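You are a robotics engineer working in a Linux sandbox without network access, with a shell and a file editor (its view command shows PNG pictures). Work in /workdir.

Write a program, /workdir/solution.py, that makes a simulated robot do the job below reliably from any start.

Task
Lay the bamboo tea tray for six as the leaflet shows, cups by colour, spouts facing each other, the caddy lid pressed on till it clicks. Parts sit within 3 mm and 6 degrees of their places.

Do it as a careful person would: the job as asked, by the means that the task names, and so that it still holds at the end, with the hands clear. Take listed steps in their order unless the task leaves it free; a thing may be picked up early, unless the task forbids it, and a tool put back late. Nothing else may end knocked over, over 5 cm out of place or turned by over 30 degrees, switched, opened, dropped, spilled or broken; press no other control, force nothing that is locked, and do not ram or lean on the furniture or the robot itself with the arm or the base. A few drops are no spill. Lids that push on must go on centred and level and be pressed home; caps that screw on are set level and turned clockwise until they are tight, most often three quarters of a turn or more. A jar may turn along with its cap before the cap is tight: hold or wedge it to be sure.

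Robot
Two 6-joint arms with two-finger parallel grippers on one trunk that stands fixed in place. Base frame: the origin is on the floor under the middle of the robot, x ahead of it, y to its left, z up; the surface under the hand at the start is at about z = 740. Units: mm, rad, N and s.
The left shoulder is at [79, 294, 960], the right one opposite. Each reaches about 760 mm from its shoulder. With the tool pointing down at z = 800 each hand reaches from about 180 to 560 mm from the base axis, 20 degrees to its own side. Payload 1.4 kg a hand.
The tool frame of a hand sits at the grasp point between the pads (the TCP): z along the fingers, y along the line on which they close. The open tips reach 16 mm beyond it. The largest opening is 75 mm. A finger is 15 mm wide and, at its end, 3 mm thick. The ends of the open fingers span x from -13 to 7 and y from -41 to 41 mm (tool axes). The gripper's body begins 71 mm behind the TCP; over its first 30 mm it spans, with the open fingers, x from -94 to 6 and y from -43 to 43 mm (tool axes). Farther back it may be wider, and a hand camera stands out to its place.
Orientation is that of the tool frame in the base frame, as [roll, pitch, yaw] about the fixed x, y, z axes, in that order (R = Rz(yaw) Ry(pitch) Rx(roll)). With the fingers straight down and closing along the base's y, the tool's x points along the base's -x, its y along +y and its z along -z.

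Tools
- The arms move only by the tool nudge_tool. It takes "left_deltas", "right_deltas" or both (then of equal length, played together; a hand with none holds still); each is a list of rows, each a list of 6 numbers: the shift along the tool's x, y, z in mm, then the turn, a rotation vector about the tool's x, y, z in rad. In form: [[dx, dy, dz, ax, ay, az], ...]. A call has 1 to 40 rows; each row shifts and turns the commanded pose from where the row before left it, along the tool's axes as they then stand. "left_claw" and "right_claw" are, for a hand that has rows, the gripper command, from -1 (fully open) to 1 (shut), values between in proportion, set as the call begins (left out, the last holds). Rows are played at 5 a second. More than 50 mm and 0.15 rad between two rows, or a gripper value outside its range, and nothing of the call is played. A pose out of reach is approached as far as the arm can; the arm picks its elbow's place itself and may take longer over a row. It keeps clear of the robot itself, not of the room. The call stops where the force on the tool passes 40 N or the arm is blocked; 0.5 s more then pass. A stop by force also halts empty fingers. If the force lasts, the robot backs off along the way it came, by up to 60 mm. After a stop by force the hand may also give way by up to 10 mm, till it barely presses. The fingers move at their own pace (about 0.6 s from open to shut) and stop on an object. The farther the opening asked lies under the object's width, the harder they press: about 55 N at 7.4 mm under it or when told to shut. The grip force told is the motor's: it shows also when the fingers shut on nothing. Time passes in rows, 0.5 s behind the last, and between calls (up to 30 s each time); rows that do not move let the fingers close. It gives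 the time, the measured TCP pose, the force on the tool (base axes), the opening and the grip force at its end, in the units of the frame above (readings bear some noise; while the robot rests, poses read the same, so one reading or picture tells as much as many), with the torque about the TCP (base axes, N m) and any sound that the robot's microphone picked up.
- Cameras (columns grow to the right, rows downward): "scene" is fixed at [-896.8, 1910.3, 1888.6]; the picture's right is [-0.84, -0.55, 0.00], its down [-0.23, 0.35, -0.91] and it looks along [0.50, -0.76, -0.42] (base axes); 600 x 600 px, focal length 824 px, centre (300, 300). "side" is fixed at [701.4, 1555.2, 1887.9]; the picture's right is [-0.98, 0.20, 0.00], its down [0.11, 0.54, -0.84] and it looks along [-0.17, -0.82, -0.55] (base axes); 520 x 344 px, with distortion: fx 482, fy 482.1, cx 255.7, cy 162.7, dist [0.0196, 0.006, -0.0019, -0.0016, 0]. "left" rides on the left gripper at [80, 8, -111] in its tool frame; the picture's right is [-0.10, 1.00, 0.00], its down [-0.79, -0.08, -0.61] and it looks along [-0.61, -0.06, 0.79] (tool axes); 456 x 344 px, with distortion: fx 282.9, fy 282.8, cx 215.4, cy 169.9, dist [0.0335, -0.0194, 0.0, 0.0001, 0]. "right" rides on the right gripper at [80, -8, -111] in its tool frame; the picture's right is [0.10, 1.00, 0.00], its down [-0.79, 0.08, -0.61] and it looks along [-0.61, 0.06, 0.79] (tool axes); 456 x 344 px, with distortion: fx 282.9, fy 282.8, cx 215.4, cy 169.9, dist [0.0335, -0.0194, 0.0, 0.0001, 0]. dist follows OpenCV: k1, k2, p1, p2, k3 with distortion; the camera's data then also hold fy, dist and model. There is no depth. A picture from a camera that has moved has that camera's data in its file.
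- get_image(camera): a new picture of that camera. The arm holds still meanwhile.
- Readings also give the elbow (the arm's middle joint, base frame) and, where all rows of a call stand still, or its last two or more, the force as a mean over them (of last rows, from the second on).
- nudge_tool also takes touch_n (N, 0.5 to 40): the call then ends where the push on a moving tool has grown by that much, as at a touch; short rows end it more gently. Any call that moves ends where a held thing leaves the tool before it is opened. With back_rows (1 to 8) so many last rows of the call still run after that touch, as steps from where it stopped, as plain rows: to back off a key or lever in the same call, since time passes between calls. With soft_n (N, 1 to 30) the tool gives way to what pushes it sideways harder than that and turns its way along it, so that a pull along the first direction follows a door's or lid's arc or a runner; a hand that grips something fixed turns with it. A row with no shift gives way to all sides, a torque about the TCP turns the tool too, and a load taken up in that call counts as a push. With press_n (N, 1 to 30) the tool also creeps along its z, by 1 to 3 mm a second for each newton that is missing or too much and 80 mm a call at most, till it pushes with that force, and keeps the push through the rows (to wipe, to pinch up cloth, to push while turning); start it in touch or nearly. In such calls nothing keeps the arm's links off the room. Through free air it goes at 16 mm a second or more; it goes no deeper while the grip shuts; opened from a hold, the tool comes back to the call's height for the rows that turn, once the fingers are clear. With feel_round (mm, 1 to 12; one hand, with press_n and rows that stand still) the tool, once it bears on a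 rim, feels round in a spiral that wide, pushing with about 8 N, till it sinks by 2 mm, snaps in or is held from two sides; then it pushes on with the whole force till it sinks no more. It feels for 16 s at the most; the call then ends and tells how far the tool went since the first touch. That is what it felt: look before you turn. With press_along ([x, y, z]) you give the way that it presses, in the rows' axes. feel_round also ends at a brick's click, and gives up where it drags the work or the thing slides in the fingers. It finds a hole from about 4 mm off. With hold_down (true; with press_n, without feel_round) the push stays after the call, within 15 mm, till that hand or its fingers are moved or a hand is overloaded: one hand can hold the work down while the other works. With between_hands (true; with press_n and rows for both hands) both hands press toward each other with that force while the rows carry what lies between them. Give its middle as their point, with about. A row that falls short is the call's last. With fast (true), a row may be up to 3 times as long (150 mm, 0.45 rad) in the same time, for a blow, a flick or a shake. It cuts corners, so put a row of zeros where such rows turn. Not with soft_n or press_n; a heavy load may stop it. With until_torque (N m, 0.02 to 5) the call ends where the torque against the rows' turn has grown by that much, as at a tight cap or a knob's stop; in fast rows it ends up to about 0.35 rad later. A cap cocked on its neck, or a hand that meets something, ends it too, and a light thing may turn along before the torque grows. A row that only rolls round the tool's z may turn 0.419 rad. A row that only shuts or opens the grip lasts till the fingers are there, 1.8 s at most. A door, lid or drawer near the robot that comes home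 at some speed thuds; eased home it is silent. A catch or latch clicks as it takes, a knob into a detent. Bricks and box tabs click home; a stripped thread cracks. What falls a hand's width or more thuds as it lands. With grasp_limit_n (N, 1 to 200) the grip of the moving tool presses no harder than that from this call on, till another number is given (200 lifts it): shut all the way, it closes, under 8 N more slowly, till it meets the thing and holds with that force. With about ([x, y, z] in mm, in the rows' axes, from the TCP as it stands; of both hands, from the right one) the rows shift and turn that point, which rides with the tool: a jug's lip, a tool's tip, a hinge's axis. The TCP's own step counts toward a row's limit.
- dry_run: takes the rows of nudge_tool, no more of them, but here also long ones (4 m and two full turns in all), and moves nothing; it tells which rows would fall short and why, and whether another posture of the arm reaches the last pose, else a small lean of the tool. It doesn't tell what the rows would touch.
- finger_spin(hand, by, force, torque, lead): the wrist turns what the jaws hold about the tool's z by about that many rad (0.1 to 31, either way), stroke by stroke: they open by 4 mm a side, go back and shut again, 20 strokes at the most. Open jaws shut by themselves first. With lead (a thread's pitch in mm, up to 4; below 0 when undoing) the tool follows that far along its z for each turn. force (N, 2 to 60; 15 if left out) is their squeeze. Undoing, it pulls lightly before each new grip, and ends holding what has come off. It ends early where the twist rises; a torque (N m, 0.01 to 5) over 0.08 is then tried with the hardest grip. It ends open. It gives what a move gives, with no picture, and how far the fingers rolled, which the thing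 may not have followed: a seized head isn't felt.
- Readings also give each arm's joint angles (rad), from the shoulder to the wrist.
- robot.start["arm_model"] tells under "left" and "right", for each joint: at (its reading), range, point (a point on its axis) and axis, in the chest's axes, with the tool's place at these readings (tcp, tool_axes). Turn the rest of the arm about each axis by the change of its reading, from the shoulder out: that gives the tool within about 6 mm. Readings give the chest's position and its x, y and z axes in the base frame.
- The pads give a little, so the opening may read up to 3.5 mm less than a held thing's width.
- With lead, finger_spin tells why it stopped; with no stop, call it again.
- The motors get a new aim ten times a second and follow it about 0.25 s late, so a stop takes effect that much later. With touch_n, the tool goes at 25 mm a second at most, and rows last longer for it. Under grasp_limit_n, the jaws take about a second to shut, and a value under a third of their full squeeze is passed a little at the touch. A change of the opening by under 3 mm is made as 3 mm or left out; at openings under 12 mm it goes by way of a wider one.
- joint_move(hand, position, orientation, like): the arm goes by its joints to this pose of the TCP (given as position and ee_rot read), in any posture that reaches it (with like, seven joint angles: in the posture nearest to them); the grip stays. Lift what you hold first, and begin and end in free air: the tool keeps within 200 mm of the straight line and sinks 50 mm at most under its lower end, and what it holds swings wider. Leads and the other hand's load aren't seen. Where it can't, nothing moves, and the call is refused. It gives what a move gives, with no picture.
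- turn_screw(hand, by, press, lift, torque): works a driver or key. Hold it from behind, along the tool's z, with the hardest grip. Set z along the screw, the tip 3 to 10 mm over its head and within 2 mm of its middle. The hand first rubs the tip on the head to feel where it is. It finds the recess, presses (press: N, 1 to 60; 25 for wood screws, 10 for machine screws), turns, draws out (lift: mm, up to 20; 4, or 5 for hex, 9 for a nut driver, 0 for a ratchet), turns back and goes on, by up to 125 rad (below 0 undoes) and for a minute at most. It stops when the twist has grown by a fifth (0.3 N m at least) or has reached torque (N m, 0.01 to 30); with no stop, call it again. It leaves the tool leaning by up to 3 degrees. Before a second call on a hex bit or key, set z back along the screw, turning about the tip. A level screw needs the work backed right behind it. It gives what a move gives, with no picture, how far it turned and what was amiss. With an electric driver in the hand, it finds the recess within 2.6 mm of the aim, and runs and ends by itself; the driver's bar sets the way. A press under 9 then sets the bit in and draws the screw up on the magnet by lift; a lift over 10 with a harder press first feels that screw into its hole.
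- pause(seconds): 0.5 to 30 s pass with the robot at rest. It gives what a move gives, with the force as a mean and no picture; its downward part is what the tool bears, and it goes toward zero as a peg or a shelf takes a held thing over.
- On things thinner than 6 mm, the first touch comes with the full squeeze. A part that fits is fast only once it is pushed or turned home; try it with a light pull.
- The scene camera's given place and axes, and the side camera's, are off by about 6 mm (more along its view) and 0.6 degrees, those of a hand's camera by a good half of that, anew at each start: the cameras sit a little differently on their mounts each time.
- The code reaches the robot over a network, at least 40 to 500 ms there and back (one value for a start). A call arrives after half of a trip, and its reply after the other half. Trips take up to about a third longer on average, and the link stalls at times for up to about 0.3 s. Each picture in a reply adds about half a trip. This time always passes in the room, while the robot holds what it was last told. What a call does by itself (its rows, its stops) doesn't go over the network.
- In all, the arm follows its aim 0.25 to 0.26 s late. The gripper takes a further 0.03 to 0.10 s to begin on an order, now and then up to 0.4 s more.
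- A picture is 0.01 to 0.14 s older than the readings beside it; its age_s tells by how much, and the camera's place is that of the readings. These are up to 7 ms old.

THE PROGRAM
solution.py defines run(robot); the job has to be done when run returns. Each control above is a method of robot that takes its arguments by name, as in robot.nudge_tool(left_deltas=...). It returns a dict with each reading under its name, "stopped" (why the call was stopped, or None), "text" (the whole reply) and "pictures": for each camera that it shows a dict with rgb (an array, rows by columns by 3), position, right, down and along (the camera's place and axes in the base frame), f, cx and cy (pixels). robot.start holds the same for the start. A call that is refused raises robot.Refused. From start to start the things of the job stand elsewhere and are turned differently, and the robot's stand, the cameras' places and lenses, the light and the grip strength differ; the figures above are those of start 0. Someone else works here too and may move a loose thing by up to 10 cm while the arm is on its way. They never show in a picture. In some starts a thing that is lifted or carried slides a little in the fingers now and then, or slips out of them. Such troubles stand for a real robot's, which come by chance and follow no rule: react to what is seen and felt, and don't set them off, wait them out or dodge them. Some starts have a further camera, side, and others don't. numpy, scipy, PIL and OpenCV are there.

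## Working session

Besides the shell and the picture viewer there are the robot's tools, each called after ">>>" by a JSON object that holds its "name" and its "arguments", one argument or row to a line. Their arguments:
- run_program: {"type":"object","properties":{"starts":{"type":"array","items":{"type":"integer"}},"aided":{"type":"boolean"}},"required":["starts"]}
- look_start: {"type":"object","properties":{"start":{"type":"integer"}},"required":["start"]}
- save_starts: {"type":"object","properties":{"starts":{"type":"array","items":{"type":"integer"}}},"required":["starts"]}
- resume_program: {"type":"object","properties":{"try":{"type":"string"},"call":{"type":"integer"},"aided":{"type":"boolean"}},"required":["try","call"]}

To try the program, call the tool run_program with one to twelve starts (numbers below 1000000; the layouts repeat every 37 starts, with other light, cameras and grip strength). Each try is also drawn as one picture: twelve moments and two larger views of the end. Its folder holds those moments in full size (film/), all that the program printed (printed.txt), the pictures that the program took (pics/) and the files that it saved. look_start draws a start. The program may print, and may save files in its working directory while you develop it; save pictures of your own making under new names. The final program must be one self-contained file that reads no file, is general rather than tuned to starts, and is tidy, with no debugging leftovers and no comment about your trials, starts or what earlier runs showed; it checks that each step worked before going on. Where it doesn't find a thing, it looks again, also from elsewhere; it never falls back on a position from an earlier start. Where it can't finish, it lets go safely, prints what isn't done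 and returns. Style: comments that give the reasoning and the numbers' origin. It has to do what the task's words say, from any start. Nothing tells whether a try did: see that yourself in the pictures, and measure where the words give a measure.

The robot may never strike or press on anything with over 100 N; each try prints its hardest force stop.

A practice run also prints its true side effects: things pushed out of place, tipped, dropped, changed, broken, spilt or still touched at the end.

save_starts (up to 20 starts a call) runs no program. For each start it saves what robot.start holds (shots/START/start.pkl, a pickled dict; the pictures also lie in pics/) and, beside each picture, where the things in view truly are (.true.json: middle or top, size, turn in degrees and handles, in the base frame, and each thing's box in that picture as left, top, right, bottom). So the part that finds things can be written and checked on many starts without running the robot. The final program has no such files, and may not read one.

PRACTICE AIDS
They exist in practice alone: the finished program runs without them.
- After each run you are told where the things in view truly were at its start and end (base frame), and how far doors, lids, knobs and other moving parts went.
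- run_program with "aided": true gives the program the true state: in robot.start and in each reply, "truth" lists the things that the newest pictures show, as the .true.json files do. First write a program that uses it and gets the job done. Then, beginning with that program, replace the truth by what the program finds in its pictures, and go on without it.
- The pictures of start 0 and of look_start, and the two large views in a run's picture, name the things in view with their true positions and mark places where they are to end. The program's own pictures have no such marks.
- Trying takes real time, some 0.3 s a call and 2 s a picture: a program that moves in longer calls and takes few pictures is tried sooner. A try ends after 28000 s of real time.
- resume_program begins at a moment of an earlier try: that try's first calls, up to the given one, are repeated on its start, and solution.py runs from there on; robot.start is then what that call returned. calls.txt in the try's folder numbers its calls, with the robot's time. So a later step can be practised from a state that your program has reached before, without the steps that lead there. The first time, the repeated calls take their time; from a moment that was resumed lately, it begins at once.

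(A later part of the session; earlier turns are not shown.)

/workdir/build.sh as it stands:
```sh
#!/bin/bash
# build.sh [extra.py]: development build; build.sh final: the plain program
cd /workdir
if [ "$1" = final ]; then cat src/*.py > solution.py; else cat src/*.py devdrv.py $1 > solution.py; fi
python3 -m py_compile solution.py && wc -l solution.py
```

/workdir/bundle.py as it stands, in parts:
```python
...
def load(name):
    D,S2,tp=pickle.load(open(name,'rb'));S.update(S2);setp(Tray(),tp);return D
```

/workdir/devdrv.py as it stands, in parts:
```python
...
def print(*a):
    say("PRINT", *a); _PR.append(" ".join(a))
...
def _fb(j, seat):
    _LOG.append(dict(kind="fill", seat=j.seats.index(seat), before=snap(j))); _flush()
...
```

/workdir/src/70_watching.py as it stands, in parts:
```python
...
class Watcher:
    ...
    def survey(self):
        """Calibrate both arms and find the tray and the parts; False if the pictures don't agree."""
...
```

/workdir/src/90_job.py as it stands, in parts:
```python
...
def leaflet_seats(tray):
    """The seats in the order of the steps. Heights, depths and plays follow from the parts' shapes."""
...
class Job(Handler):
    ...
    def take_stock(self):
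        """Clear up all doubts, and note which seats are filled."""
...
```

View /workdir/runs/041_start24/pics/000_side.png

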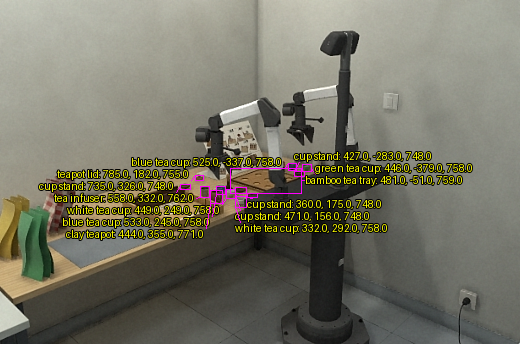

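View /workdir/runs/040_start24/film.png

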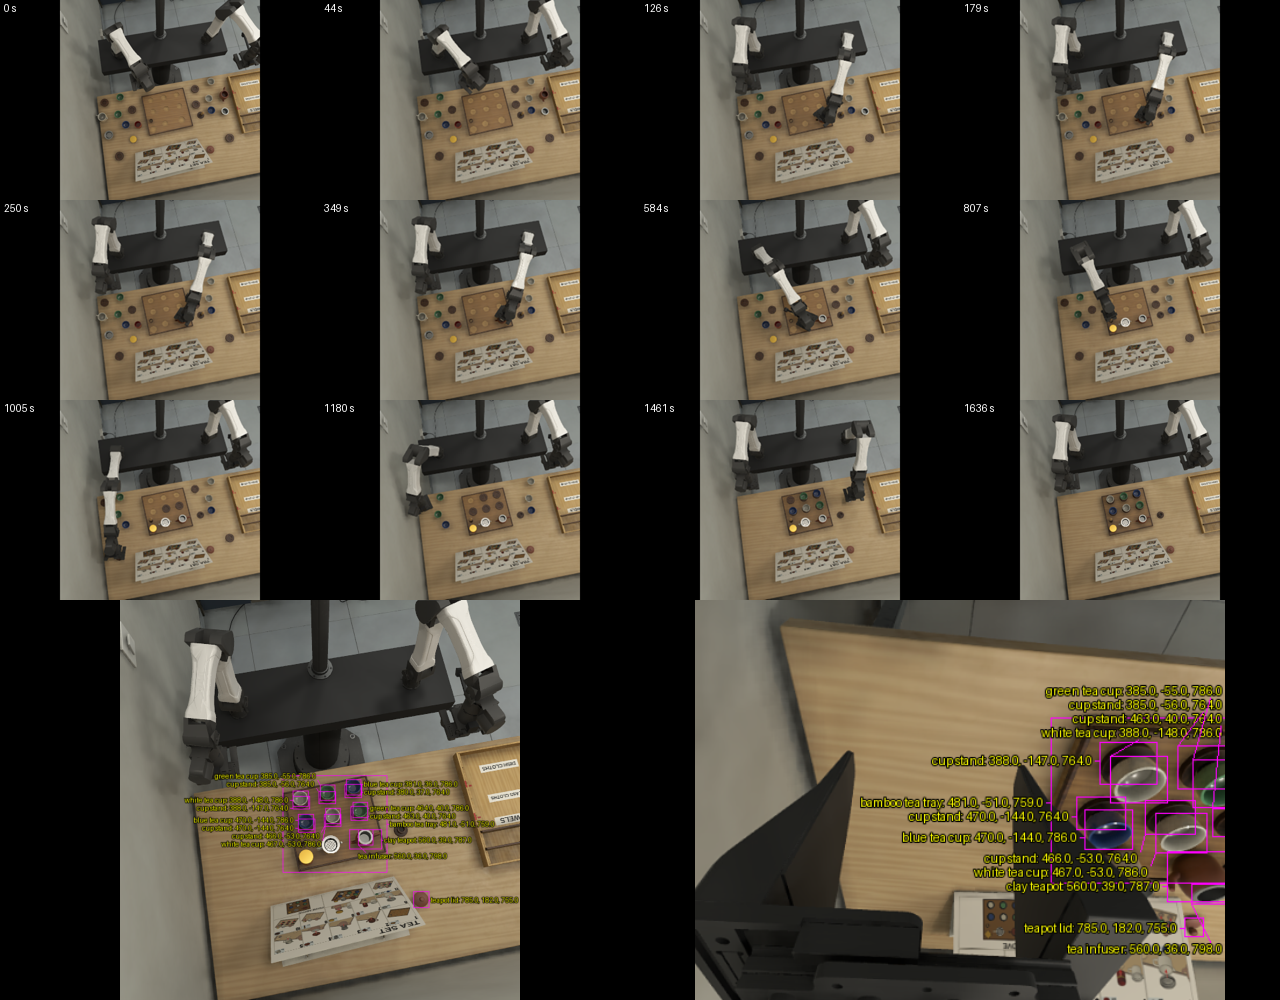

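```bash
cd /workdir && cat mklay.py rep.py | head -80; python3 -c "
import pickle;L=pickle.load(open('layouts.pkl','rb'));print(sorted(L))
import numpy as np
for l in sorted(L):
    for t in L[l]['things']:
        if t[0]=='teapot lid':
            p=t[1][:2,3];print(l,p.round(),round(np.hypot(p[0]-60,p[1]-300)),end='; ')
"; ls shots; diff -r src_drag src | head -150
```

```text
import pickle,glob,os
out={}
for d in sorted(glob.glob('runs/0*_start*'),reverse=True):
    l=int(d.split('start')[1])%37
    if l in out or not os.path.exists(d+'/log.pkl'): continue
    try: L=pickle.load(open(d+'/log.pkl','rb'))
    except Exception as e: continue
    f=[e for e in L if e.get('kind')=='fill']
    if f and f[0]['seat']==0 and f[0]['before']['n']<70 and len(f[0]['before']['things'])==23 and 'leaflet' in f[0]['before']['room']:
        out[l]=f[0]['before'];print(l,d,end='; ')
pickle.dump(out,open('layouts.pkl','wb'));print(len(out))
# development: rebuild a job's state at a logged look
from lib import *
_src=open('/workdir/devdrv.py').read();exec(_src[_src.index('def snap(j)'):_src.index('def _wrap(')]);_T={'n':0,'t':0}
class Run:
    def __init__(s,name):
        s.dir=glob.glob(f'/workdir/runs/{name}')[0];s.L=pickle.load(open(s.dir+'/log.pkl','rb'))
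        s.looks={e['after']['n']:e for e in s.L if e['kind']=='look' and 'after' in e}
        calls=[int(l.split()[0]) for l in open(s.dir+'/calls.txt') if 'get_image' in l]
        fs=sorted((f for f in glob.glob(s.dir+'/pics/*.json') if '/000_' not in f and 'true' not in f),key=lambda f:int(os.path.basename(f).split('_')[0]))
        s.files=dict(zip(calls,fs))
    def data(s,n):
        d=json.load(open(s.files[n]));d['rgb']=np.ascontiguousarray(cv2.imread(s.files[n][:-4]+'png')[:,:,::-1]);return d
    def job(s,n,when='after'):
        j=Job(FakeRobot());e=s.looks[n];restore(j,pickle.loads(pickle.dumps(e[when])));a=j.arms[e['arm']=='right']
        j.picture=lambda arm:Picture(arm,s.data(n));p=j.picture(a);p.slack.value=a.local_error.copy()
        return j,a,p,(None if e['focus'] is None else j.room.things[e['focus']])
    def show(s,n,k=1.0,**kw):
        j,a,p,f=s.job(n);im=draw(p,j.room.things,j.room.things,k=k,**kw);cv2.putText(im,str(n),(4,14),0,.5,(255,255,0),1);return im
[0, 1, 2, 3, 4, 5, 6, 7, 8, 9, 10, 11, 12, 13, 14, 15, 16, 17, 18, 19, 20, 21, 22, 23]
0 [582. 226.] 527; 1 [477. 148.] 444; 2 [585. 200.] 535; 3 [667. 137.] 629; 4 [553. 240.] 497; 5 [501.  95.] 486; 6 [569.  86.] 553; 7 [528. 207.] 477; 8 [513. 146.] 478; 9 [586. 207.] 534; 10 [564. 221.] 510; 11 [592. 212.] 539; 12 [755. 233.] 698; 13 [486. 206.] 437; 14 [586. 237.] 530; 15 [556. 180.] 510; 16 [616. 154.] 575; 17 [605. 115.] 575; 18 [630. 208.] 578; 19 [567. 203.] 516; 20 [556. 212.] 504; 21 [682. 281.] 622; 22 [596. 150.] 557; 23 [687. 276.] 628; 0
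1
10
11
12
13
14
15
16
17
18
19
2
20
21
22
23
3
4
5
6
7
8
9
diff -r src_drag/40_seeing.py src/40_seeing.py
69c69
<         # The platform lies on one side of the plane through the eye and its front edge.
---
>         # The platform is seen by the rays that point toward its front edge and pass on the robot's side of it.
71,73c71,73
<         x, y, z = np.cross(PLATFORM - camera[:3, 3], [0, 1, 0]) @ camera[:3, :3]
<         side = x * (columns - self.centre[0]) / self.focal[0] + y * (rows - self.centre[1]) / self.focal[1] + z
<         self.free[side < 0] = 0
---
>         flat = (np.stack([columns, rows], -1) - self.centre) / self.focal
>         rays, to_edge = flat @ camera[:3, :2].T + camera[:3, 2], (PLATFORM - camera[:3, 3]) * [1, 0, 1]
>         self.free[(rays @ to_edge > 0) & (rays @ np.cross(to_edge, [0, 1, 0]) < 0)] = 0
diff -r src_drag/60_room.py src/60_room.py
5,8c5,8
< # Spheres (x, y, z, radius) in the tool frame round the gripper's body, wrist and camera, with some mm to spare.
< HAND_BALLS = np.array([(x, y, -86, 19) for x in (-80, -56, -32, -8) for y in (-29, 0, 29)]
<                       + [(-44, 0, -135, 56), (-44, 0, -185, 50), (35, 0, -111, 14)]
<                       + [(80, y, -111, 23) for y in (-8, 8)], float)
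---
> # Spheres (x, y, z, radius) in the tool frame round the camera, the gripper's body and the wrist, with some mm to spare.
> HAND_BALLS = np.array([(80, y, -111, 23) for y in (-8, 8)]
>                       + [(x, y, -86, 19) for x in (-80, -56, -32, -8) for y in (-29, 0, 29)]
>                       + [(-44, 0, -135, 56), (-44, 0, -185, 50), (35, 0, -111, 14)], float)
126c126,128
<         """How far the hand, with what it holds, keeps from all else; if `low`, the fingers may be at the table."""
---
>         """How far the hand, with what it holds, keeps from all else.
> 
>         If `low`, the fingers may be at the table, and so may the camera's spheres: that leaves it 7 mm."""
135c137
<         gaps = self.gaps(balls, columns, len(fingers) if low else 0)
---
>         gaps = self.gaps(balls, columns, len(fingers) + 2 if low else 0)
diff -r src_drag/65_planning.py src/65_planning.py
17,19d16
< FAR_OFF, DRAW = 630.0, 60.0  # beyond this distance the elbow is nearly straight at a stand; it may be drawn in so far
< HOLLOW = 11.2  # height of the floor of a stand's hollow
< FINGERTIPS = np.array([2.0, 0.0, 16.6])
23,24c20
< # With a `draw`, the part is not lifted but drawn that way by the shut fingers.
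< Move = namedtuple("Move", "cost arm grasp heading spot lean draw", defaults=(None, None, None, None, 0.0, ORIGIN))
---
> Move = namedtuple("Move", "cost arm grasp heading spot lean", defaults=(None, None, None, None, 0.0))
40,41c36,39
<     """The tool's pose for holding a part that stands `there`, with its axis through the middle of the pads."""
<     ahead = np.interp(tilt, [-0.3, 0, 0.35], [-4, 1, 7])
---
>     """The tool's pose for holding a part that stands `there`, with its axis through the middle of the pads.
> 
>     The steepest tilts serve the farthest parts; a wide one is then held nearer the tips, to spare the arm's reach."""
>     ahead = np.interp(tilt, [-0.3, 0, 0.35, 0.8, 0.9], [-4, 1, 7, 7, 7 + kind.width / 10])
76c74
< def tool_cost(room, arm, tool, kind, columns, depth=0.0, shut=False):
---
> def tool_cost(room, arm, tool, kind, columns, depth=0.0):
82c80
<     widths = [0 if shut else opening_for(kind)] + [arm.width] * bool(arm.holds)
---
>     widths = [opening_for(kind)] + [arm.width] * bool(arm.holds)
86,87c84,86
<     return (3 * (tilt_of(tool) - 0.1) ** 2 + (hidden / 20) ** 2 + 0.25 * q[5] ** 2 + 0.5 * q[4] ** 2
<             + 10 * max(0, 0.45 - spare) ** 2 + 12 / gap ** 1.5 + room.misgivings(arm, tool)) if gap > 1 else np.inf
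---
>     posture = 0.25 * q[5] ** 2 + 0.5 * q[4] ** 2 + 10 * max(0, 0.45 - spare) ** 2 + 40 * max(0, 0.85 - q[2]) ** 2
>     view = 3 * (tilt_of(tool) - 0.1) ** 2 + (hidden / 20) ** 2
>     return posture + view + 12 / gap ** 1.5 + room.misgivings(arm, tool) if gap > 1 else np.inf
119,122d117
< def free_round(spot, columns):
<     return (np.hypot(*(columns[:, :2] - spot[:2, 3]).T) - columns[:, 3]).min()
< 
< 
129c124,125
<     rooms = [(free_round(spot, columns), spot) for spot in grid if room.bears(spot, part.shape.radius + 15)]
---
>     rooms = [((np.hypot(*(columns[:, :2] - spot[:2, 3]).T) - columns[:, 3]).min(), spot)
>              for spot in grid if room.bears(spot, part.shape.radius + 15)]
153,171d148
< 
< 
< def drawing_move(room, arms, stand):
<     """Where to set the fingertips into a far stand's hollow, so as to draw it toward an arm.
< 
<     That takes less reach, aim and room than a grasp. The stand won't tip, as its foot is wider than its hollow."""
<     there, kind, columns, moves = stand.pose(), KINDS[stand.name], room.columns(but=[stand]), []
<     for arm in arms:
<         bearing = math.atan2(*(there[:3, 3] - arm.base)[1::-1])
<         inward = rot(bearing * UP) @ [-1, 0, 0]
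<         end = shifted(there, DRAW * inward)
<         if (flat_distance(there, pose(arm.base)) > FAR_OFF and room.bears(end, STAND.radius)
<                 and free_round(end, columns) > STAND.radius):
<             for tilt, turn in itertools.product(TILTS, (-0.3, 0, 0.3)):
<                 tool = tool_pose(apply(there, HOLLOW * UP) + 3 * inward, bearing + turn, tilt) @ pose(-FINGERTIPS)
<                 cost = max(tool_cost(room, arm, shifted(tool, way * inward), kind, columns, shut=True)
<                            for way in (0, DRAW))
<                 moves.append(Move(cost + AWKWARD, arm, tool, draw=DRAW * inward))
<     return cheapest(moves)
diff -r src_drag/80_handling.py src/80_handling.py
9a10
> FINGERTIPS = np.array([2.0, 0.0, 16.6])
89c90
<     def home_in(self, arm, point, place, within=1.5):
---
>     def home_in(self, arm, point, place):
93c94
<             if np.linalg.norm((apply(arm.tool(), point) - place) / [within, within, 4]) < 1:
---
>             if np.linalg.norm((apply(arm.tool(), point) - place) / [1.5, 1.5, 4]) < 1:
138,151d138
< 
<     def draw_near(self, stand, move):
<         """Draw a stand over the table, with the shut fingertips bearing lightly on the floor of its hollow."""
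<         arm, planned = move.arm, stand.pose()
<         self.travel(arm, raised(arm, move.grasp, move.grasp[2, 3] + HOVER), 0)
<         self.check(arm, stand)
<         if flat_distance(stand.pose(), planned) > 10:
<             raise Trouble("the stand has been moved")
<         tips, stand.doubted = apply(move.grasp, FINGERTIPS) + (stand.pose() - planned)[:3, 3], True
<         with self.then_rising(arm):
<             self.home_in(arm, FINGERTIPS, tips + 15 * UP, within=6)
<             self.lower(arm, FINGERTIPS, tips[2] - 2 * OVERSHOOT, FIRMLY)
<             self.went(arm, arm.follow(arm.line(arm.aim(), shifted(arm.aim(), move.draw), 6)))
<         self.room.settle(stand, shifted(stand.pose(), move.draw), LET_GO)
diff -r src_drag/90_job.py src/90_job.py
80,81d79
<         if seat and part.name == "stand" and not part.hand:
<             move = cheapest([move, drawing_move(room, self.arms, part)])
101d98
<         width = 0 if wanted.draw.any() else opening_for(KINDS[part.name])
103,105c100,102
<             columns, tools = other.shape.columns(other.pose()), (wanted.grasp, shifted(wanted.grasp, wanted.draw))
<             if min(room.clearance(wanted.arm, tool, width, columns, low=True) for tool in tools) <= 1:
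<                 if (move := self.plan(other, wanted=tools[1])).cost < np.inf:
---
>             columns = other.shape.columns(other.pose())
>             if room.clearance(wanted.arm, wanted.grasp, opening_for(KINDS[part.name]), columns, low=True) <= 1:
>                 if (move := self.plan(other, wanted=wanted.grasp)).cost < np.inf:
127,129c124
<         if move.draw.any():
<             self.draw_near(part, move)
<         elif not part.hand:
---
>         if not part.hand:
```

```bash
cd /workdir && cat src/70_watching.py
```

```text
# ---------------------------------------------------------------------------
# Keeping track: the first survey, a look before each step, and the search for what has gone.
# ---------------------------------------------------------------------------

# Views for the left arm (place, heading, tilt, opening), mirrored for the right one. The first show the
# tray from differing postures, the others the table beside it; shut fingers hide other strips than open ones.
SURVEY = [((300, 140, 965), -0.55, 0.05, 75), ((340, -30, 900), -0.25, 0.3, 75), ((440, 130, 920), -1.3, 0.1, 75),
          ((520, 190, 915), 0.9, 0.2, 13), ((480, 290, 920), 0.0, 0.25, 13), ((320, 320, 970), 0.0, 0.05, 13),
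          ((310, 190, 960), 1.25, 0.0, 13), ((430, 370, 930), 0.0, 0.1, 75), ((250, 370, 950), 0.0, -0.1, 75)]
# Places whose wide views cover the table, in the order of a round.
ROUND = [(x, y * sign, TABLE) for sign in (1, -1) for x, y in
         ((300, 200), (300, 420), (480, 440), (650, 400), (620, 200), (450, 220), (450 + 150 * sign, 0))]
# Ways to look at a place, the best first: the hand's tilt, and by what factor it then stands farther off.
OUTLOOKS = (0.2, 1), (0, 1), (0.45, 1.1), (0.55, 1.45), (0.7, 1.8), (-0.25, 1)
CLOSE, WIDE = 260.0, 370.0  # distances of the camera; even from close by the fingertips are above all things
# The arms work lower down than they were calibrated, where their model errs by some mm more.
AT_WORK = Picture.SLACK * [1, 1, 1, 1.5, 1.5, 1.5, 30, 15, 15]
FAILED, STOPPED = 0.8, 8.0  # weights of mishaps: a step that did not work, and a way on which the arm met something


def viewpoints(room, arm, place, distance):
    """Poses from which this hand sees a place from sides well apart, each with a rank (0 is best)."""
    bearing, columns, found = math.atan2(*(place - arm.base)[1::-1]), room.columns(), []
    # The line of sight passes short of the fingertips, or of what they hold.
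    slant, distance = (0.24, distance + 60) if arm.holds else (0.44, distance)
    eye = distance * np.array([math.sin(slant), 0, -math.cos(slant)])
    for turn in (0, 0.8, -0.8, 0.4, -0.4, 1.2, -1.2, 1.6, -1.6):
        for rank, (tilt, farther) in enumerate(OUTLOOKS):
            frame = tool_pose(place, bearing + turn, tilt)
            tool = frame @ pose(farther * eye - arm.told_mount[:3, 3])
            if (all(abs(wrap(heading_of(tool) - heading_of(other))) > 0.6 for _, other in found)
                    and sight_past_platform(apply(frame, eye), place) > 5 and arm.reaches(tool)
                    and room.misgivings(arm, tool) < STOPPED
                    and room.clearance(arm, tool, OPENING, columns, held=arm.holds) > 15):
                found.append((rank + 2 * bool(arm.holds), tool))
    return found


def take_bearings(picture, landmarks, scene):
    """Fit the hand's pose to things that are known, searching farther afield if they don't bear it out at first."""
    slack, start = picture.slack, picture.slack.value
    best = (0.0, start)
    for reaches in (COARSE[1:], (24, 20) + COARSE):
        slack.value = start.copy()
        fit([picture], landmarks, [slack], reaches, scene)
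        found, total = np.sum([(0, 1)] + [support([picture], thing, scene) for thing in landmarks], axis=0)
        # The arm errs by under 9 mm; if it seems to be more, a thing has moved.
        if math.dist(picture.tool()[:3, 3], picture.arm.tool()[:3, 3]) < 9 and found / total > 1.1 * best[0]:
            best = (found / total, slack.value)
        if best[0] > 0.55:
            break
    slack.value = best[1]


class Watcher:
    """Knows where everything is, and moves the hands about among it."""

    def __init__(self, robot):
        self.robot, self.arms = robot, [Arm(robot, "left"), Arm(robot, "right")]
        self.room = None
        self.lost = []  # parts that have gone and are yet to be searched for: their names and last places

    def picture(self, arm):
        """A stretched arm may still creep on after a move; the picture is then taken again."""
        eye = apply(arm.reading, arm.told_eye)
        for _ in range(4):
            data = self.robot.get_image(camera=arm.name)["pictures"][arm.name]
            if math.dist(data["position"], eye) < 1.3:
                break
            eye = data["position"]
            arm.take_reading(self.robot.pause(seconds=0.5), arm.q[0])
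        return Picture(arm, data)

    def survey(self):
        """Calibrate both arms and find the tray and the parts; False if the pictures don't agree."""
        self.room, pictures, trays = None, [], []
        views = {arm: [self.picture(arm)] for arm in self.arms}
        self.arms[1].glide(self.arms[1].park)
        for arm in self.arms:
            for (x, y, z), heading, tilt, width in SURVEY:
                arm.glide(tool_pose([x, y * arm.sign, z], heading * arm.sign, tilt), claw=claw_for(width))
                views[arm].append(self.picture(arm))
            arm.glide(arm.park)
            calibrate_mount(arm, views[arm])
            trays.append(calibrate_joints(arm, views[arm]))
            pictures += views[arm]
        if any(seen is None for seen in trays) or flat_distance(*trays) > 25:
            return False
        # Each arm's errors are bent until it sees the tray midway between the two findings.
        common = upright((trays[0][:3, 3] + trays[1][:3, 3]) / 2, yaw_of(blend(*trays, 0.5)))
        tray = Thing("tray", Tray())
        for arm, seen in zip(self.arms, trays):
            tray.put(seen, (0.1, 0.1, 0.1, 0.0005, 0.0005, 0.0005))
            offset = inverse(seen) @ common
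            tray.error.mean = np.concatenate([offset[:3, 3], turn_of(offset[:3, :3])])
            fit(views[arm], [tray], [tray.error, arm.joint_error] + [one.slack for one in views[arm]], (6, 6, 4, 3))
            calibrate_colour(arm, views[arm], tray)
        tray.put(common, TRAY_SPREAD)
        self.room = Room(tray)
        self.adjust(pictures, FINE)
        # A tray that was moved meanwhile leaves some pictures at odds with the rest.
        if any(total > 100 and found < PRESENT * total for found, total in (support([one], tray) for one in pictures)):
            return False
        self.room.measure(pictures)
        for _ in range(2):
            if self.find_missing(pictures):
                self.adjust(pictures, COARSE[2:])
        for thing in self.room.things:
            if not thing.tray:
                thing.put(thing.pose(), TRAY_SEEN if thing is tray else SEEN)
        self.lost = [(name, None) for name, count in self.missing().items() for _ in range(count)]
        return True

    def adjust(self, pictures, reaches):
        """Fit all things and both arms' errors to all pictures at once."""
        things = self.room.things
        unknowns = [thing.error for thing in things] + [picture.slack for picture in pictures]
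        unknowns += [error for arm in self.arms for error in (arm.joint_error, arm.mount_error)]
        fit(pictures, things, unknowns, reaches, things, fingers=True)

    def missing(self):
        counts = {name: kind.count - len(self.room.named(name)) for name, kind in KINDS.items()}
        return {name: count for name, count in counts.items() if count}

    def brush_places(self):
        """Little of the brush differs from the table in colour, so it is looked for in its stand first."""
        return [shifted(stand.pose(), 5 * UP) for stand in self.room.named("brush stand") if "brush" in self.missing()]

    def find_missing(self, pictures):
        """Add the missing parts that these pictures show standing on the table, and return them."""
        room, known = self.room, len(self.room.things)
        wanted = {name: count for name, count in self.missing().items() if name != "brush"}
        room.things += find_parts(pictures, wanted, room) if wanted else []
        for place in self.brush_places():
            brush = Thing("brush", BRUSH, place, (1.5, 1.5, 0.5, 0.04, 0.04, 0.1))
            views = best_views(pictures, brush, room.things)
            fit(views, [brush], [brush.error], FINE, room.things)
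            if borne_out(views, brush, room.things) > 0.3:
                room.things.append(brush)
        return room.things[known:]

    def look(self, arm, focus=None, judging=True):
        """Take a picture and bring up to date where the hand is, how it holds its part, and all in view.

        Only the `focus` is followed if it has moved by more than a few mm. Other things are
        then put in doubt, unless not `judging` because an unknown thing may be hiding them."""
        picture, scene, tray, held = self.picture(arm), self.room.things, self.room.tray, arm.holds
        slack, verdicts = picture.slack, {}
        slack.value, slack.spread = arm.local_error.copy(), AT_WORK
        if held:
            verdicts[held] = borne_out([picture], held, scene) > SURE or refit_held(picture, held, scene)
        in_view = [thing for thing in scene if not thing.hand and len(picture.outline(thing, scene)[0]) >= 12]
        take_bearings(picture, in_view, scene)
        if focus:
            spread = np.maximum(focus.error.spread, ON_TABLE if lean_of(focus.pose()) < FALLEN else 0)
            verdicts[focus] = refit([picture], focus, scene, spread, [pose()] + [pose(6 * way) for way in circle(4)])
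        in_view = [thing for thing in in_view + [held] if thing and verdicts.get(thing, True)]
        before = {thing: thing.error.value.copy() for thing in in_view}
        fit([picture], in_view, [slack] + [thing.error for thing in in_view], FINE, scene)
        arm.local_error = slack.value
        for thing in in_view:
            found, total = support([picture], thing, scene)
            judged = judging and thing.name in KINDS and math.dist(picture.camera()[:3, 3], thing.pose()[:3, 3]) < 400
            if found < ABSENT * total:
                thing.error.value = before[thing]
            if ((judged or thing is tray) and thing.false_alarms < 3
                    and total >= 40 and not ABSENT * total < found < PRESENT * total):
                verdicts.setdefault(thing, found > PRESENT * total)
        tray.doubted = not verdicts.pop(tray, not tray.doubted)
        for thing, there in verdicts.items():
            if not (thing.tray and tray.doubted):
                thing.doubted = not there
        return picture

    def check(self, arm, focus=None, base=None):
        """Look, and break off the step if something is not where it was.

        With a part in the hand, only that part, the tray and the `base` that it is to go on matter."""
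        self.look(arm, focus)
        if arm.holds and arm.holds.doubted:
            arm.grip(0)
            self.went(arm, True)
        for thing in (arm.holds, self.room.tray, base) if arm.holds else self.room.things:
            if thing and thing.doubted:
                raise Trouble("the " + thing.name + " is not where it was")

    def travel(self, arm, goal, width=None):
        """Park the other arm and move this one to a pose, setting the opening of its empty fingers."""
        for other in self.arms:
            if other is not arm and flat_distance(other.tool(), other.park) > 25:
                self.drive(other, other.park)
        self.drive(arm, goal, width)

    def drive(self, arm, goal, width=None):
        if flat_distance(arm.tool(), goal) > 60:
            arm.local_error = np.zeros(9)  # it held for the old posture only
        options = {} if width is None or arm.holds else {"claw": claw_for(width)}
        width = max(arm.width, width) if options else arm.width
        self.went(arm, arm.steer(route(self.room, arm, goal, width), **options), goal)

    def went(self, arm, completed, goal=None):
        """Check a move: that the part is still in the fingers, and that nothing stopped the arm."""
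        part = arm.holds
        if part and not completed:
            arm.grip(0)  # gives empty fingers the time to shut
        if part and arm.width < KINDS[part.name].width / 3:
            there = part.pose()
            fall = max(part.shape.lowest(there) - self.room.top_under(there[:3, 3]), 0)
            self.room.settle(part, shifted(there, -fall * UP), LET_GO)
            arm.holds, part.doubted = None, True
            raise Trouble("the " + part.name + " slipped out of the fingers")
        if not completed:
            self.room.mishaps.append((arm, arm.tool() if goal is None else goal, STOPPED))
            raise Trouble("the " + arm.name + " arm was stopped")

    def views_of(self, place, distance, count=1, judging=True):
        """Look at a place from up to so many sides, with the hand that sees it best."""
        place = np.maximum(place, [-np.inf, -np.inf, TABLE + 25])
        options = {arm: viewpoints(self.room, arm, place, distance)[:count] for arm in self.arms}
        arm = max(self.arms, key=lambda arm: (sum(10 - rank for rank, _ in options[arm]), arm.sign * place[1]))
        pictures = []
        for _, tool in options[arm]:
            with contextlib.suppress(Trouble):  # a view that can't be reached is done without
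                self.travel(arm, tool, OPENING)
                pictures.append(self.look(arm, judging=judging))
        return pictures

    def relocate_tray(self):
        """Find the tray anew; what lies on it has gone along."""
        tray, before = self.room.tray, self.room.tray.pose()
        for offset in np.vstack([ORIGIN, 80 * circle(4)]):
            for picture in self.views_of(before[:3, 3] + offset, WIDE):
                picture.slack.value, picture.arm.local_error = np.zeros(9), np.zeros(9)
                guesses = [pose()] + [inverse(tray.pose()) @ guess for guess in tray_guesses(picture, 3)]
                if refit([picture], tray, self.room.things, TRAY_SPREAD, guesses):
                    tray.false_alarms += flat_distance(before, tray.pose()) < 5
                    tray.doubted = False
                    return
        raise Trouble("the tray can't be found")

    def examine(self, part, follow=True):
        """Look at a part from three sides and note how it stands or lies; False if it isn't there."""
        room, known, before = self.room, self.room.things, part.pose()
        room.things = [thing for thing in known if thing is not part]
        pictures = self.views_of(apply(before, part.shape.middle), CLOSE, 3, judging=False)
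        if room.tray.doubted:
            room.things = known
            raise Trouble("the tray is not where it was")
        evidence = locate(pictures, part, room) if pictures else 0.0
        there, spread = part.pose(), LYING
        moved = math.dist(there[:3, 3], before[:3, 3])
        # The leaflet's print can mimic over half of an outline, so a new place needs more evidence.
        if (evidence < (PRESENT if part in known and moved < 8 else 0.63)
                or any(math.dist(other.pose()[:3, 3], there[:3, 3]) < 8 for other in room.named(part.name))):
            return False
        if follow and math.dist(apply(there, part.shape.middle), apply(before, part.shape.middle)) > 25:
            return self.examine(part, False)  # it was seen only from the side of the pictures
        for level in (TABLE, TABLE + Tray.FLOOR, TABLE + Tray.DECK):
            if abs(there[2, 3] - level) < 2.9 and lean_of(there) * part.shape.ball < 2.5:
                there, spread = upright([*apply(there, part.shape.middle)[:2], level], yaw_of(there)), SEEN
        room.settle(part, there, spread)
        room.things.append(part)
        part.doubted = False
        part.false_alarms += moved < 3
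        return True

    def search(self, name, last_place=None):
        """Look for a missing part, round its last place first and then all over the table; True if it is found."""
        room, kind, pictures, tried = self.room, KINDS[name], [], []
        if name == "brush":
            for stand in room.named("brush stand"):  # it may have been moved along with that
                place = stand.pose()[:3, 3]
                if not self.examine(stand):
                    self.search(stand.name, place)
            if any(self.examine(Thing(name, BRUSH, place, LET_GO)) for place in self.brush_places()):
                return True
        places = ROUND if last_place is None else [*last_place + 90 * circle(4), *ROUND]
        for number, place in enumerate(places, 1):
            pictures += self.views_of(place, WIDE)
            for score, point in sightings(pictures, name, room, room.area())[:5] if pictures else []:
                # Faint traces of the colour are followed up only when nothing better has turned up.
                if (score > 0.3 or number == len(places)) and all(math.dist(point[:2], one) > 30 for one in tried):
                    tried.append(point[:2])
                    if self.examine(Thing(name, kind.shape, resting_poses(kind, point, room)[0], LET_GO)):
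                        return True
        return False

    def clear_doubts(self):
        """Find out about all that is in doubt, from the bottom up, and then search for what has gone."""
        room = self.room
        for _ in range(30):
            doubted = [thing for thing in room.standing() if thing.doubted]
            if room.tray.doubted:
                self.relocate_tray()
            elif doubted:
                part = min(doubted, key=lambda thing: thing.pose()[2, 3])
                last_place = part.pose()[:3, 3]
                if not self.examine(part):
                    self.lost.append((part.name, last_place))
            elif self.lost:
                if self.lost[-1][0] in self.missing():
                    self.search(*self.lost[-1])
                self.lost.pop()
            else:
                return
```

```bash
cd /workdir && sed -n 1,126p src/10_geometry.py; grep -n "class Fingers" -A48 src/30_shapes.py; sed -n 1,12p runs/040_start24/calls.txt | cut -c1-300
```

```text
"""Lay the bamboo tea tray for six, as its leaflet shows.

Both hand cameras first survey the table. The known shapes of fingers, tray and parts are fitted to the edges
in those pictures, which tells where everything stands and by how much each arm's readings are off.
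The parts then go to their seats in the leaflet's order. Each is looked at before it is taken, lined up over
its seat by sight, lowered by feel and looked at again; whatever has moved or fallen is searched for anew.
"""

import contextlib
import functools
import itertools
import math
from collections import namedtuple

import cv2
import numpy as np

# ---------------------------------------------------------------------------
# Geometry. Poses are 4x4 matrices in the base frame; units are mm and rad.
# ---------------------------------------------------------------------------

TABLE = 740.0
UP = np.array([0.0, 0.0, 1.0])


def rot(vector):
    return cv2.Rodrigues(np.asarray(vector, float))[0]


def turn_of(matrix):
    """Rotation vector of a rotation matrix (exact for small turns too)."""
    sine = 0.5 * np.array([matrix[2, 1] - matrix[1, 2], matrix[0, 2] - matrix[2, 0],
                           matrix[1, 0] - matrix[0, 1]])
    size = np.linalg.norm(sine)
    angle = math.atan2(size, 0.5 * (np.trace(matrix) - 1))
    if angle > 3.0:
        return cv2.Rodrigues(np.ascontiguousarray(matrix))[0].ravel()
    return sine * (angle / size if size > 1e-12 else 1.0)


def rpy(roll, pitch, yaw):
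    return rot([0, 0, yaw]) @ rot([0, pitch, 0]) @ rot([roll, 0, 0])


def pose(place=(0, 0, 0), axes=None):
    result = np.eye(4)
    result[:3, 3] = place
    if axes is not None:
        result[:3, :3] = axes
    return result


def upright(place, yaw=0.0):
    return pose(place, rot([0, 0, yaw]))


def inverse(a):
    return pose(-a[:3, 3] @ a[:3, :3], a[:3, :3].T)


def apply(a, points):
    return np.asarray(points, float) @ a[:3, :3].T + a[:3, 3]


def shifted(a, shift):
    return pose(a[:3, 3] + shift, a[:3, :3])


def about(point, turn):
    """A turn about a point."""
    return pose(point, rot(turn)) @ pose(-np.asarray(point))


def blend(a, b, share):
    turn = turn_of(a[:3, :3].T @ b[:3, :3])
    return pose(a[:3, 3] + share * (b[:3, 3] - a[:3, 3]), a[:3, :3] @ rot(share * turn))


def yaw_of(a):
    return math.atan2(a[1, 0], a[0, 0])


def lean_of(a):
    return math.acos(max(-1.0, min(1.0, a[2, 2])))


def wrap(angle):
    return (angle + math.pi) % (2 * math.pi) - math.pi


def flat_distance(a, b):
    return math.hypot(a[0, 3] - b[0, 3], a[1, 3] - b[1, 3])


def tool_pose(place, heading, tilt):
    """Fingers down, the camera looking along `heading`, tips tilted forward by `tilt`."""
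    return pose(place, rpy(0, -tilt, heading) @ np.diag([-1.0, 1.0, -1.0]))


def heading_of(tool):
    return math.atan2(-tool[0, 1], tool[1, 1])


def tilt_of(tool):
    heading = heading_of(tool)
    return math.atan2(tool[0, 2] * math.cos(heading) + tool[1, 2] * math.sin(heading), -tool[2, 2])


def circle(count):
    angles = np.arange(count) * 2 * math.pi / count
    return np.stack([np.cos(angles), np.sin(angles), 0 * angles], 1)


class Unknown:
    """A vector that is estimated from pictures, with its prior mean and spread."""

    def __init__(self, spread):
        self.spread = np.array(spread, float)
        self.value = np.zeros(len(spread))
        self.mean = np.zeros(len(spread))


class Trouble(Exception):
    """A step did not go as planned; the caller looks again and retries."""


180:class Fingers:
181-    """The black fingers as the hand's camera sees them, measured in its pictures.
182-
183-    Rows are (x, y, z) in the tool frame, y counted from a finger's inner face."""
184-
185-    signed = True
186-    BACK = np.array([(5.91, 2.87, 14), (5.81, 4.16, 7), (6.02, 5.3, 0), (5.07, 6.88, -6),
187-                     (7.78, 8.66, -20), (6.05, 17.08, -35), (6.71, 20.06, -44), (6, 24, -59)])
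188-    FRONT = np.array([(-10.44, 0, 10), (-17.73, 0, 2), (-23.41, 0, -7), (-35.64, 1.19, -18),
189-                      (-45.68, 1.73, -30), (-60.46, 3.51, -42), (-94, 0, -58)])
190-    TIP = np.array([(5, 0, 16.6), (5, 2.4, 16.6)])
191-
192-    def __init__(self, width):
193-        self.width = width
194-
195-    def placed(self, points, side):
196-        return (points + [0, self.width / 2, 0]) * [1, side, 1]
197-
198-    def edges(self, eye, spacing):
199-        pieces = []
200-        for side in (1, -1):
201-            pieces.append(strokes(self.placed(self.BACK[:-1], side)[::side], 4.0))
202-            pieces.append(strokes(self.placed(self.TIP, side)[::side], 1.0))
203-            if self.width > 30:
204-                pieces.append(strokes(self.placed(self.FRONT[:-1], side)[::-side], 4.0))
205-        return np.vstack([p for p, _ in pieces]), np.vstack([d for _, d in pieces])
206-
207-    def balls(self):
208-        """Spheres (x, y, z, radius) that cover both fingers."""
209-        balls = []
210-        for z in (15, 10, 3, -6, -17, -30, -44, -58):
211-            thickness = np.interp(-z, -self.BACK[:, 2], self.BACK[:, 1])
212-            front, radius = np.interp(-z, [-16, *-self.FRONT[:, 2]], [-5, *self.FRONT[:, 0]]), thickness / 2
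213-            count = 2 + int((6 - front) / max(8, thickness))
214-            for share in np.linspace(0, 1, count):
215-                size = max(1.5, radius * (1 - 0.6 * share))  # the fingers thin out toward their front edge
216-                balls += [(6 - size + share * (front - 6 + 2 * size), side * (self.width / 2 + size), z, size)
217-                          for side in (1, -1)]
218-        # Each finger is mounted on a plate as long as the gripper's body.
219-        balls += [(x, side * (self.width / 2 + 15), -64, 12) for x in range(-84, 0, 16) for side in (1, -1)]
220-        return np.array(balls)
221-
222-    def slabs(self):
223-        """Convex slices that together fill both fingers."""
224-        levels = [np.vstack([self.TIP, (-4, 0, 15)])]
225-        for x, y, z in self.BACK[1:]:
226-            front = np.interp(-z, -self.FRONT[:, 2], self.FRONT[:, 0])
227-            levels.append(np.array([(x, y, z), (x, 0, z), (front, 0, z)]))
228-        return [self.placed(np.vstack(pair), side) for pair in zip(levels, levels[1:]) for side in (1, -1)]
1 0.1 s get_image
2 0.5 s get_image
3 3.2 s nudge_tool
4 6.2 s nudge_tool
5 6.4 s get_image
6 8.9 s nudge_tool
7 9.2 s get_image
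8 12.5 s nudge_tool
9 12.8 s get_image
10 17.8 s nudge_tool
11 18.1 s get_image
12 21.1 s nudge_tool
```

```bash
cd /workdir && cp -r src src_v1 && cat > ex41.py <<'E'
def DEV(j):
    if any(j.survey() for _ in range(3)):
        j.seats = leaflet_seats(j.room.tray)
        j.take_stock()
        _fb(j, j.seats[0])
E
./build.sh ex41.py
```

```text
2678 solution.py
```

>>> {"name": "run_program", "arguments": {
  "starts": [24,61]
}}

```text
start 24: the program ran to its end; ended at 77 s after 43 calls; force stops 0; side effects: none; picture: runs/042_start24/film.png
truly, at the start (base frame, mm): bamboo tea tray middle [481.0, -51.0, 759.0], turned -88.0 degrees; cup stand middle [360.0, 175.0, 748.0], turned -50.0 degrees; green tea cup middle [446.0, -379.0, 758.0], turned -60.0 degrees; cup stand middle [427.0, -283.0, 748.0], turned -165.0 degrees; white tea cup middle [449.0, 249.0, 758.0], turned 68.0 degrees; cup stand middle [471.0, 156.0, 748.0], turned -90.0 degrees; blue tea cup middle [525.0, -337.0, 758.0], turned -91.0 degrees; cup stand middle [343.0, -463.0, 748.0], turned 90.0 degrees; blue tea cup middle [533.0, 245.0, 758.0], turned -90.0 degrees; cup stand middle [735.0, 326.0, 748.0], turned -150.0 degrees; green tea cup middle [329.0, -349.0, 758.0], turned -77.0 degrees; cup stand middle [717.0, -411.0, 748.0], turned 22.0 degrees; white tea cup middle [332.0, 292.0, 758.0], turned -110.0 degrees; clay teapot middle [444.0, 355.0, 771.0], turned -19.0 degrees; tea infuser middle [558.0, 332.0, 762.0], turned 33.0 degrees; teapot lid middle [785.0, 182.0, 755.0], turned 100.0 degrees
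truly, at the end (base frame, mm): bamboo tea tray middle [481.0, -51.0, 759.0], turned -88.0 degrees; cup stand middle [360.0, 175.0, 748.0], turned -50.0 degrees; green tea cup middle [446.0, -379.0, 758.0], turned -60.0 degrees; cup stand middle [427.0, -283.0, 748.0], turned -165.0 degrees; white tea cup middle [449.0, 249.0, 758.0], turned 68.0 degrees; cup stand middle [471.0, 156.0, 748.0], turned -90.0 degrees; blue tea cup middle [525.0, -337.0, 758.0], turned -91.0 degrees; cup stand middle [343.0, -463.0, 748.0], turned 90.0 degrees; blue tea cup middle [533.0, 245.0, 758.0], turned -90.0 degrees; cup stand middle [735.0, 326.0, 748.0], turned -150.0 degrees; green tea cup middle [329.0, -349.0, 758.0], turned -77.0 degrees; cup stand middle [717.0, -411.0, 748.0], turned 22.0 degrees; white tea cup middle [332.0, 292.0, 758.0], turned -110.0 degrees; clay teapot middle [444.0, 355.0, 771.0], turned -19.0 degrees; tea infuser middle [558.0, 332.0, 762.0], turned 33.0 degrees; teapot lid middle [785.0, 182.0, 755.0], turned 100.0 degrees
t=77 troubles -1 []

start 61: the program ran to its end; ended at 92 s after 43 calls; force stops 0; side effects: none; picture: runs/042_start61/film.png
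truly, at the start (base frame, mm): bamboo tea tray middle [481.0, -51.0, 759.0], turned -88.0 degrees; cup stand middle [360.0, 175.0, 748.0], turned -50.0 degrees; green tea cup middle [446.0, -379.0, 758.0], turned -60.0 degrees; cup stand middle [427.0, -283.0, 748.0], turned -165.0 degrees; white tea cup middle [449.0, 249.0, 758.0], turned 68.0 degrees; cup stand middle [471.0, 156.0, 748.0], turned -90.0 degrees; blue tea cup middle [525.0, -337.0, 758.0], turned -91.0 degrees; cup stand middle [343.0, -463.0, 748.0], turned 90.0 degrees; blue tea cup middle [533.0, 245.0, 758.0], turned -90.0 degrees; cup stand middle [735.0, 326.0, 748.0], turned -150.0 degrees; green tea cup middle [329.0, -349.0, 758.0], turned -77.0 degrees; cup stand middle [717.0, -411.0, 748.0], turned 22.0 degrees; white tea cup middle [332.0, 292.0, 758.0], turned -110.0 degrees; clay teapot middle [444.0, 355.0, 771.0], turned -19.0 degrees; tea infuser middle [558.0, 332.0, 762.0], turned 33.0 degrees; teapot lid middle [785.0, 182.0, 755.0], turned 100.0 degrees
truly, at the end (base frame, mm): bamboo tea tray middle [481.0, -51.0, 759.0], turned -88.0 degrees; cup stand middle [360.0, 175.0, 748.0], turned -50.0 degrees; green tea cup middle [446.0, -379.0, 758.0], turned -60.0 degrees; cup stand middle [427.0, -283.0, 748.0], turned -165.0 degrees; white tea cup middle [449.0, 249.0, 758.0], turned 68.0 degrees; cup stand middle [471.0, 156.0, 748.0], turned -90.0 degrees; blue tea cup middle [525.0, -337.0, 758.0], turned -91.0 degrees; cup stand middle [343.0, -463.0, 748.0], turned 90.0 degrees; blue tea cup middle [533.0, 245.0, 758.0], turned -90.0 degrees; cup stand middle [735.0, 326.0, 748.0], turned -150.0 degrees; green tea cup middle [329.0, -349.0, 758.0], turned -77.0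 degrees; cup stand middle [717.0, -411.0, 748.0], turned 22.0 degrees; white tea cup middle [332.0, 292.0, 758.0], turned -110.0 degrees; clay teapot middle [444.0, 355.0, 771.0], turned -19.0 degrees; tea infuser middle [558.0, 332.0, 762.0], turned 33.0 degrees; teapot lid middle [785.0, 182.0, 755.0], turned 100.0 degrees
t=92 troubles -1 []
```

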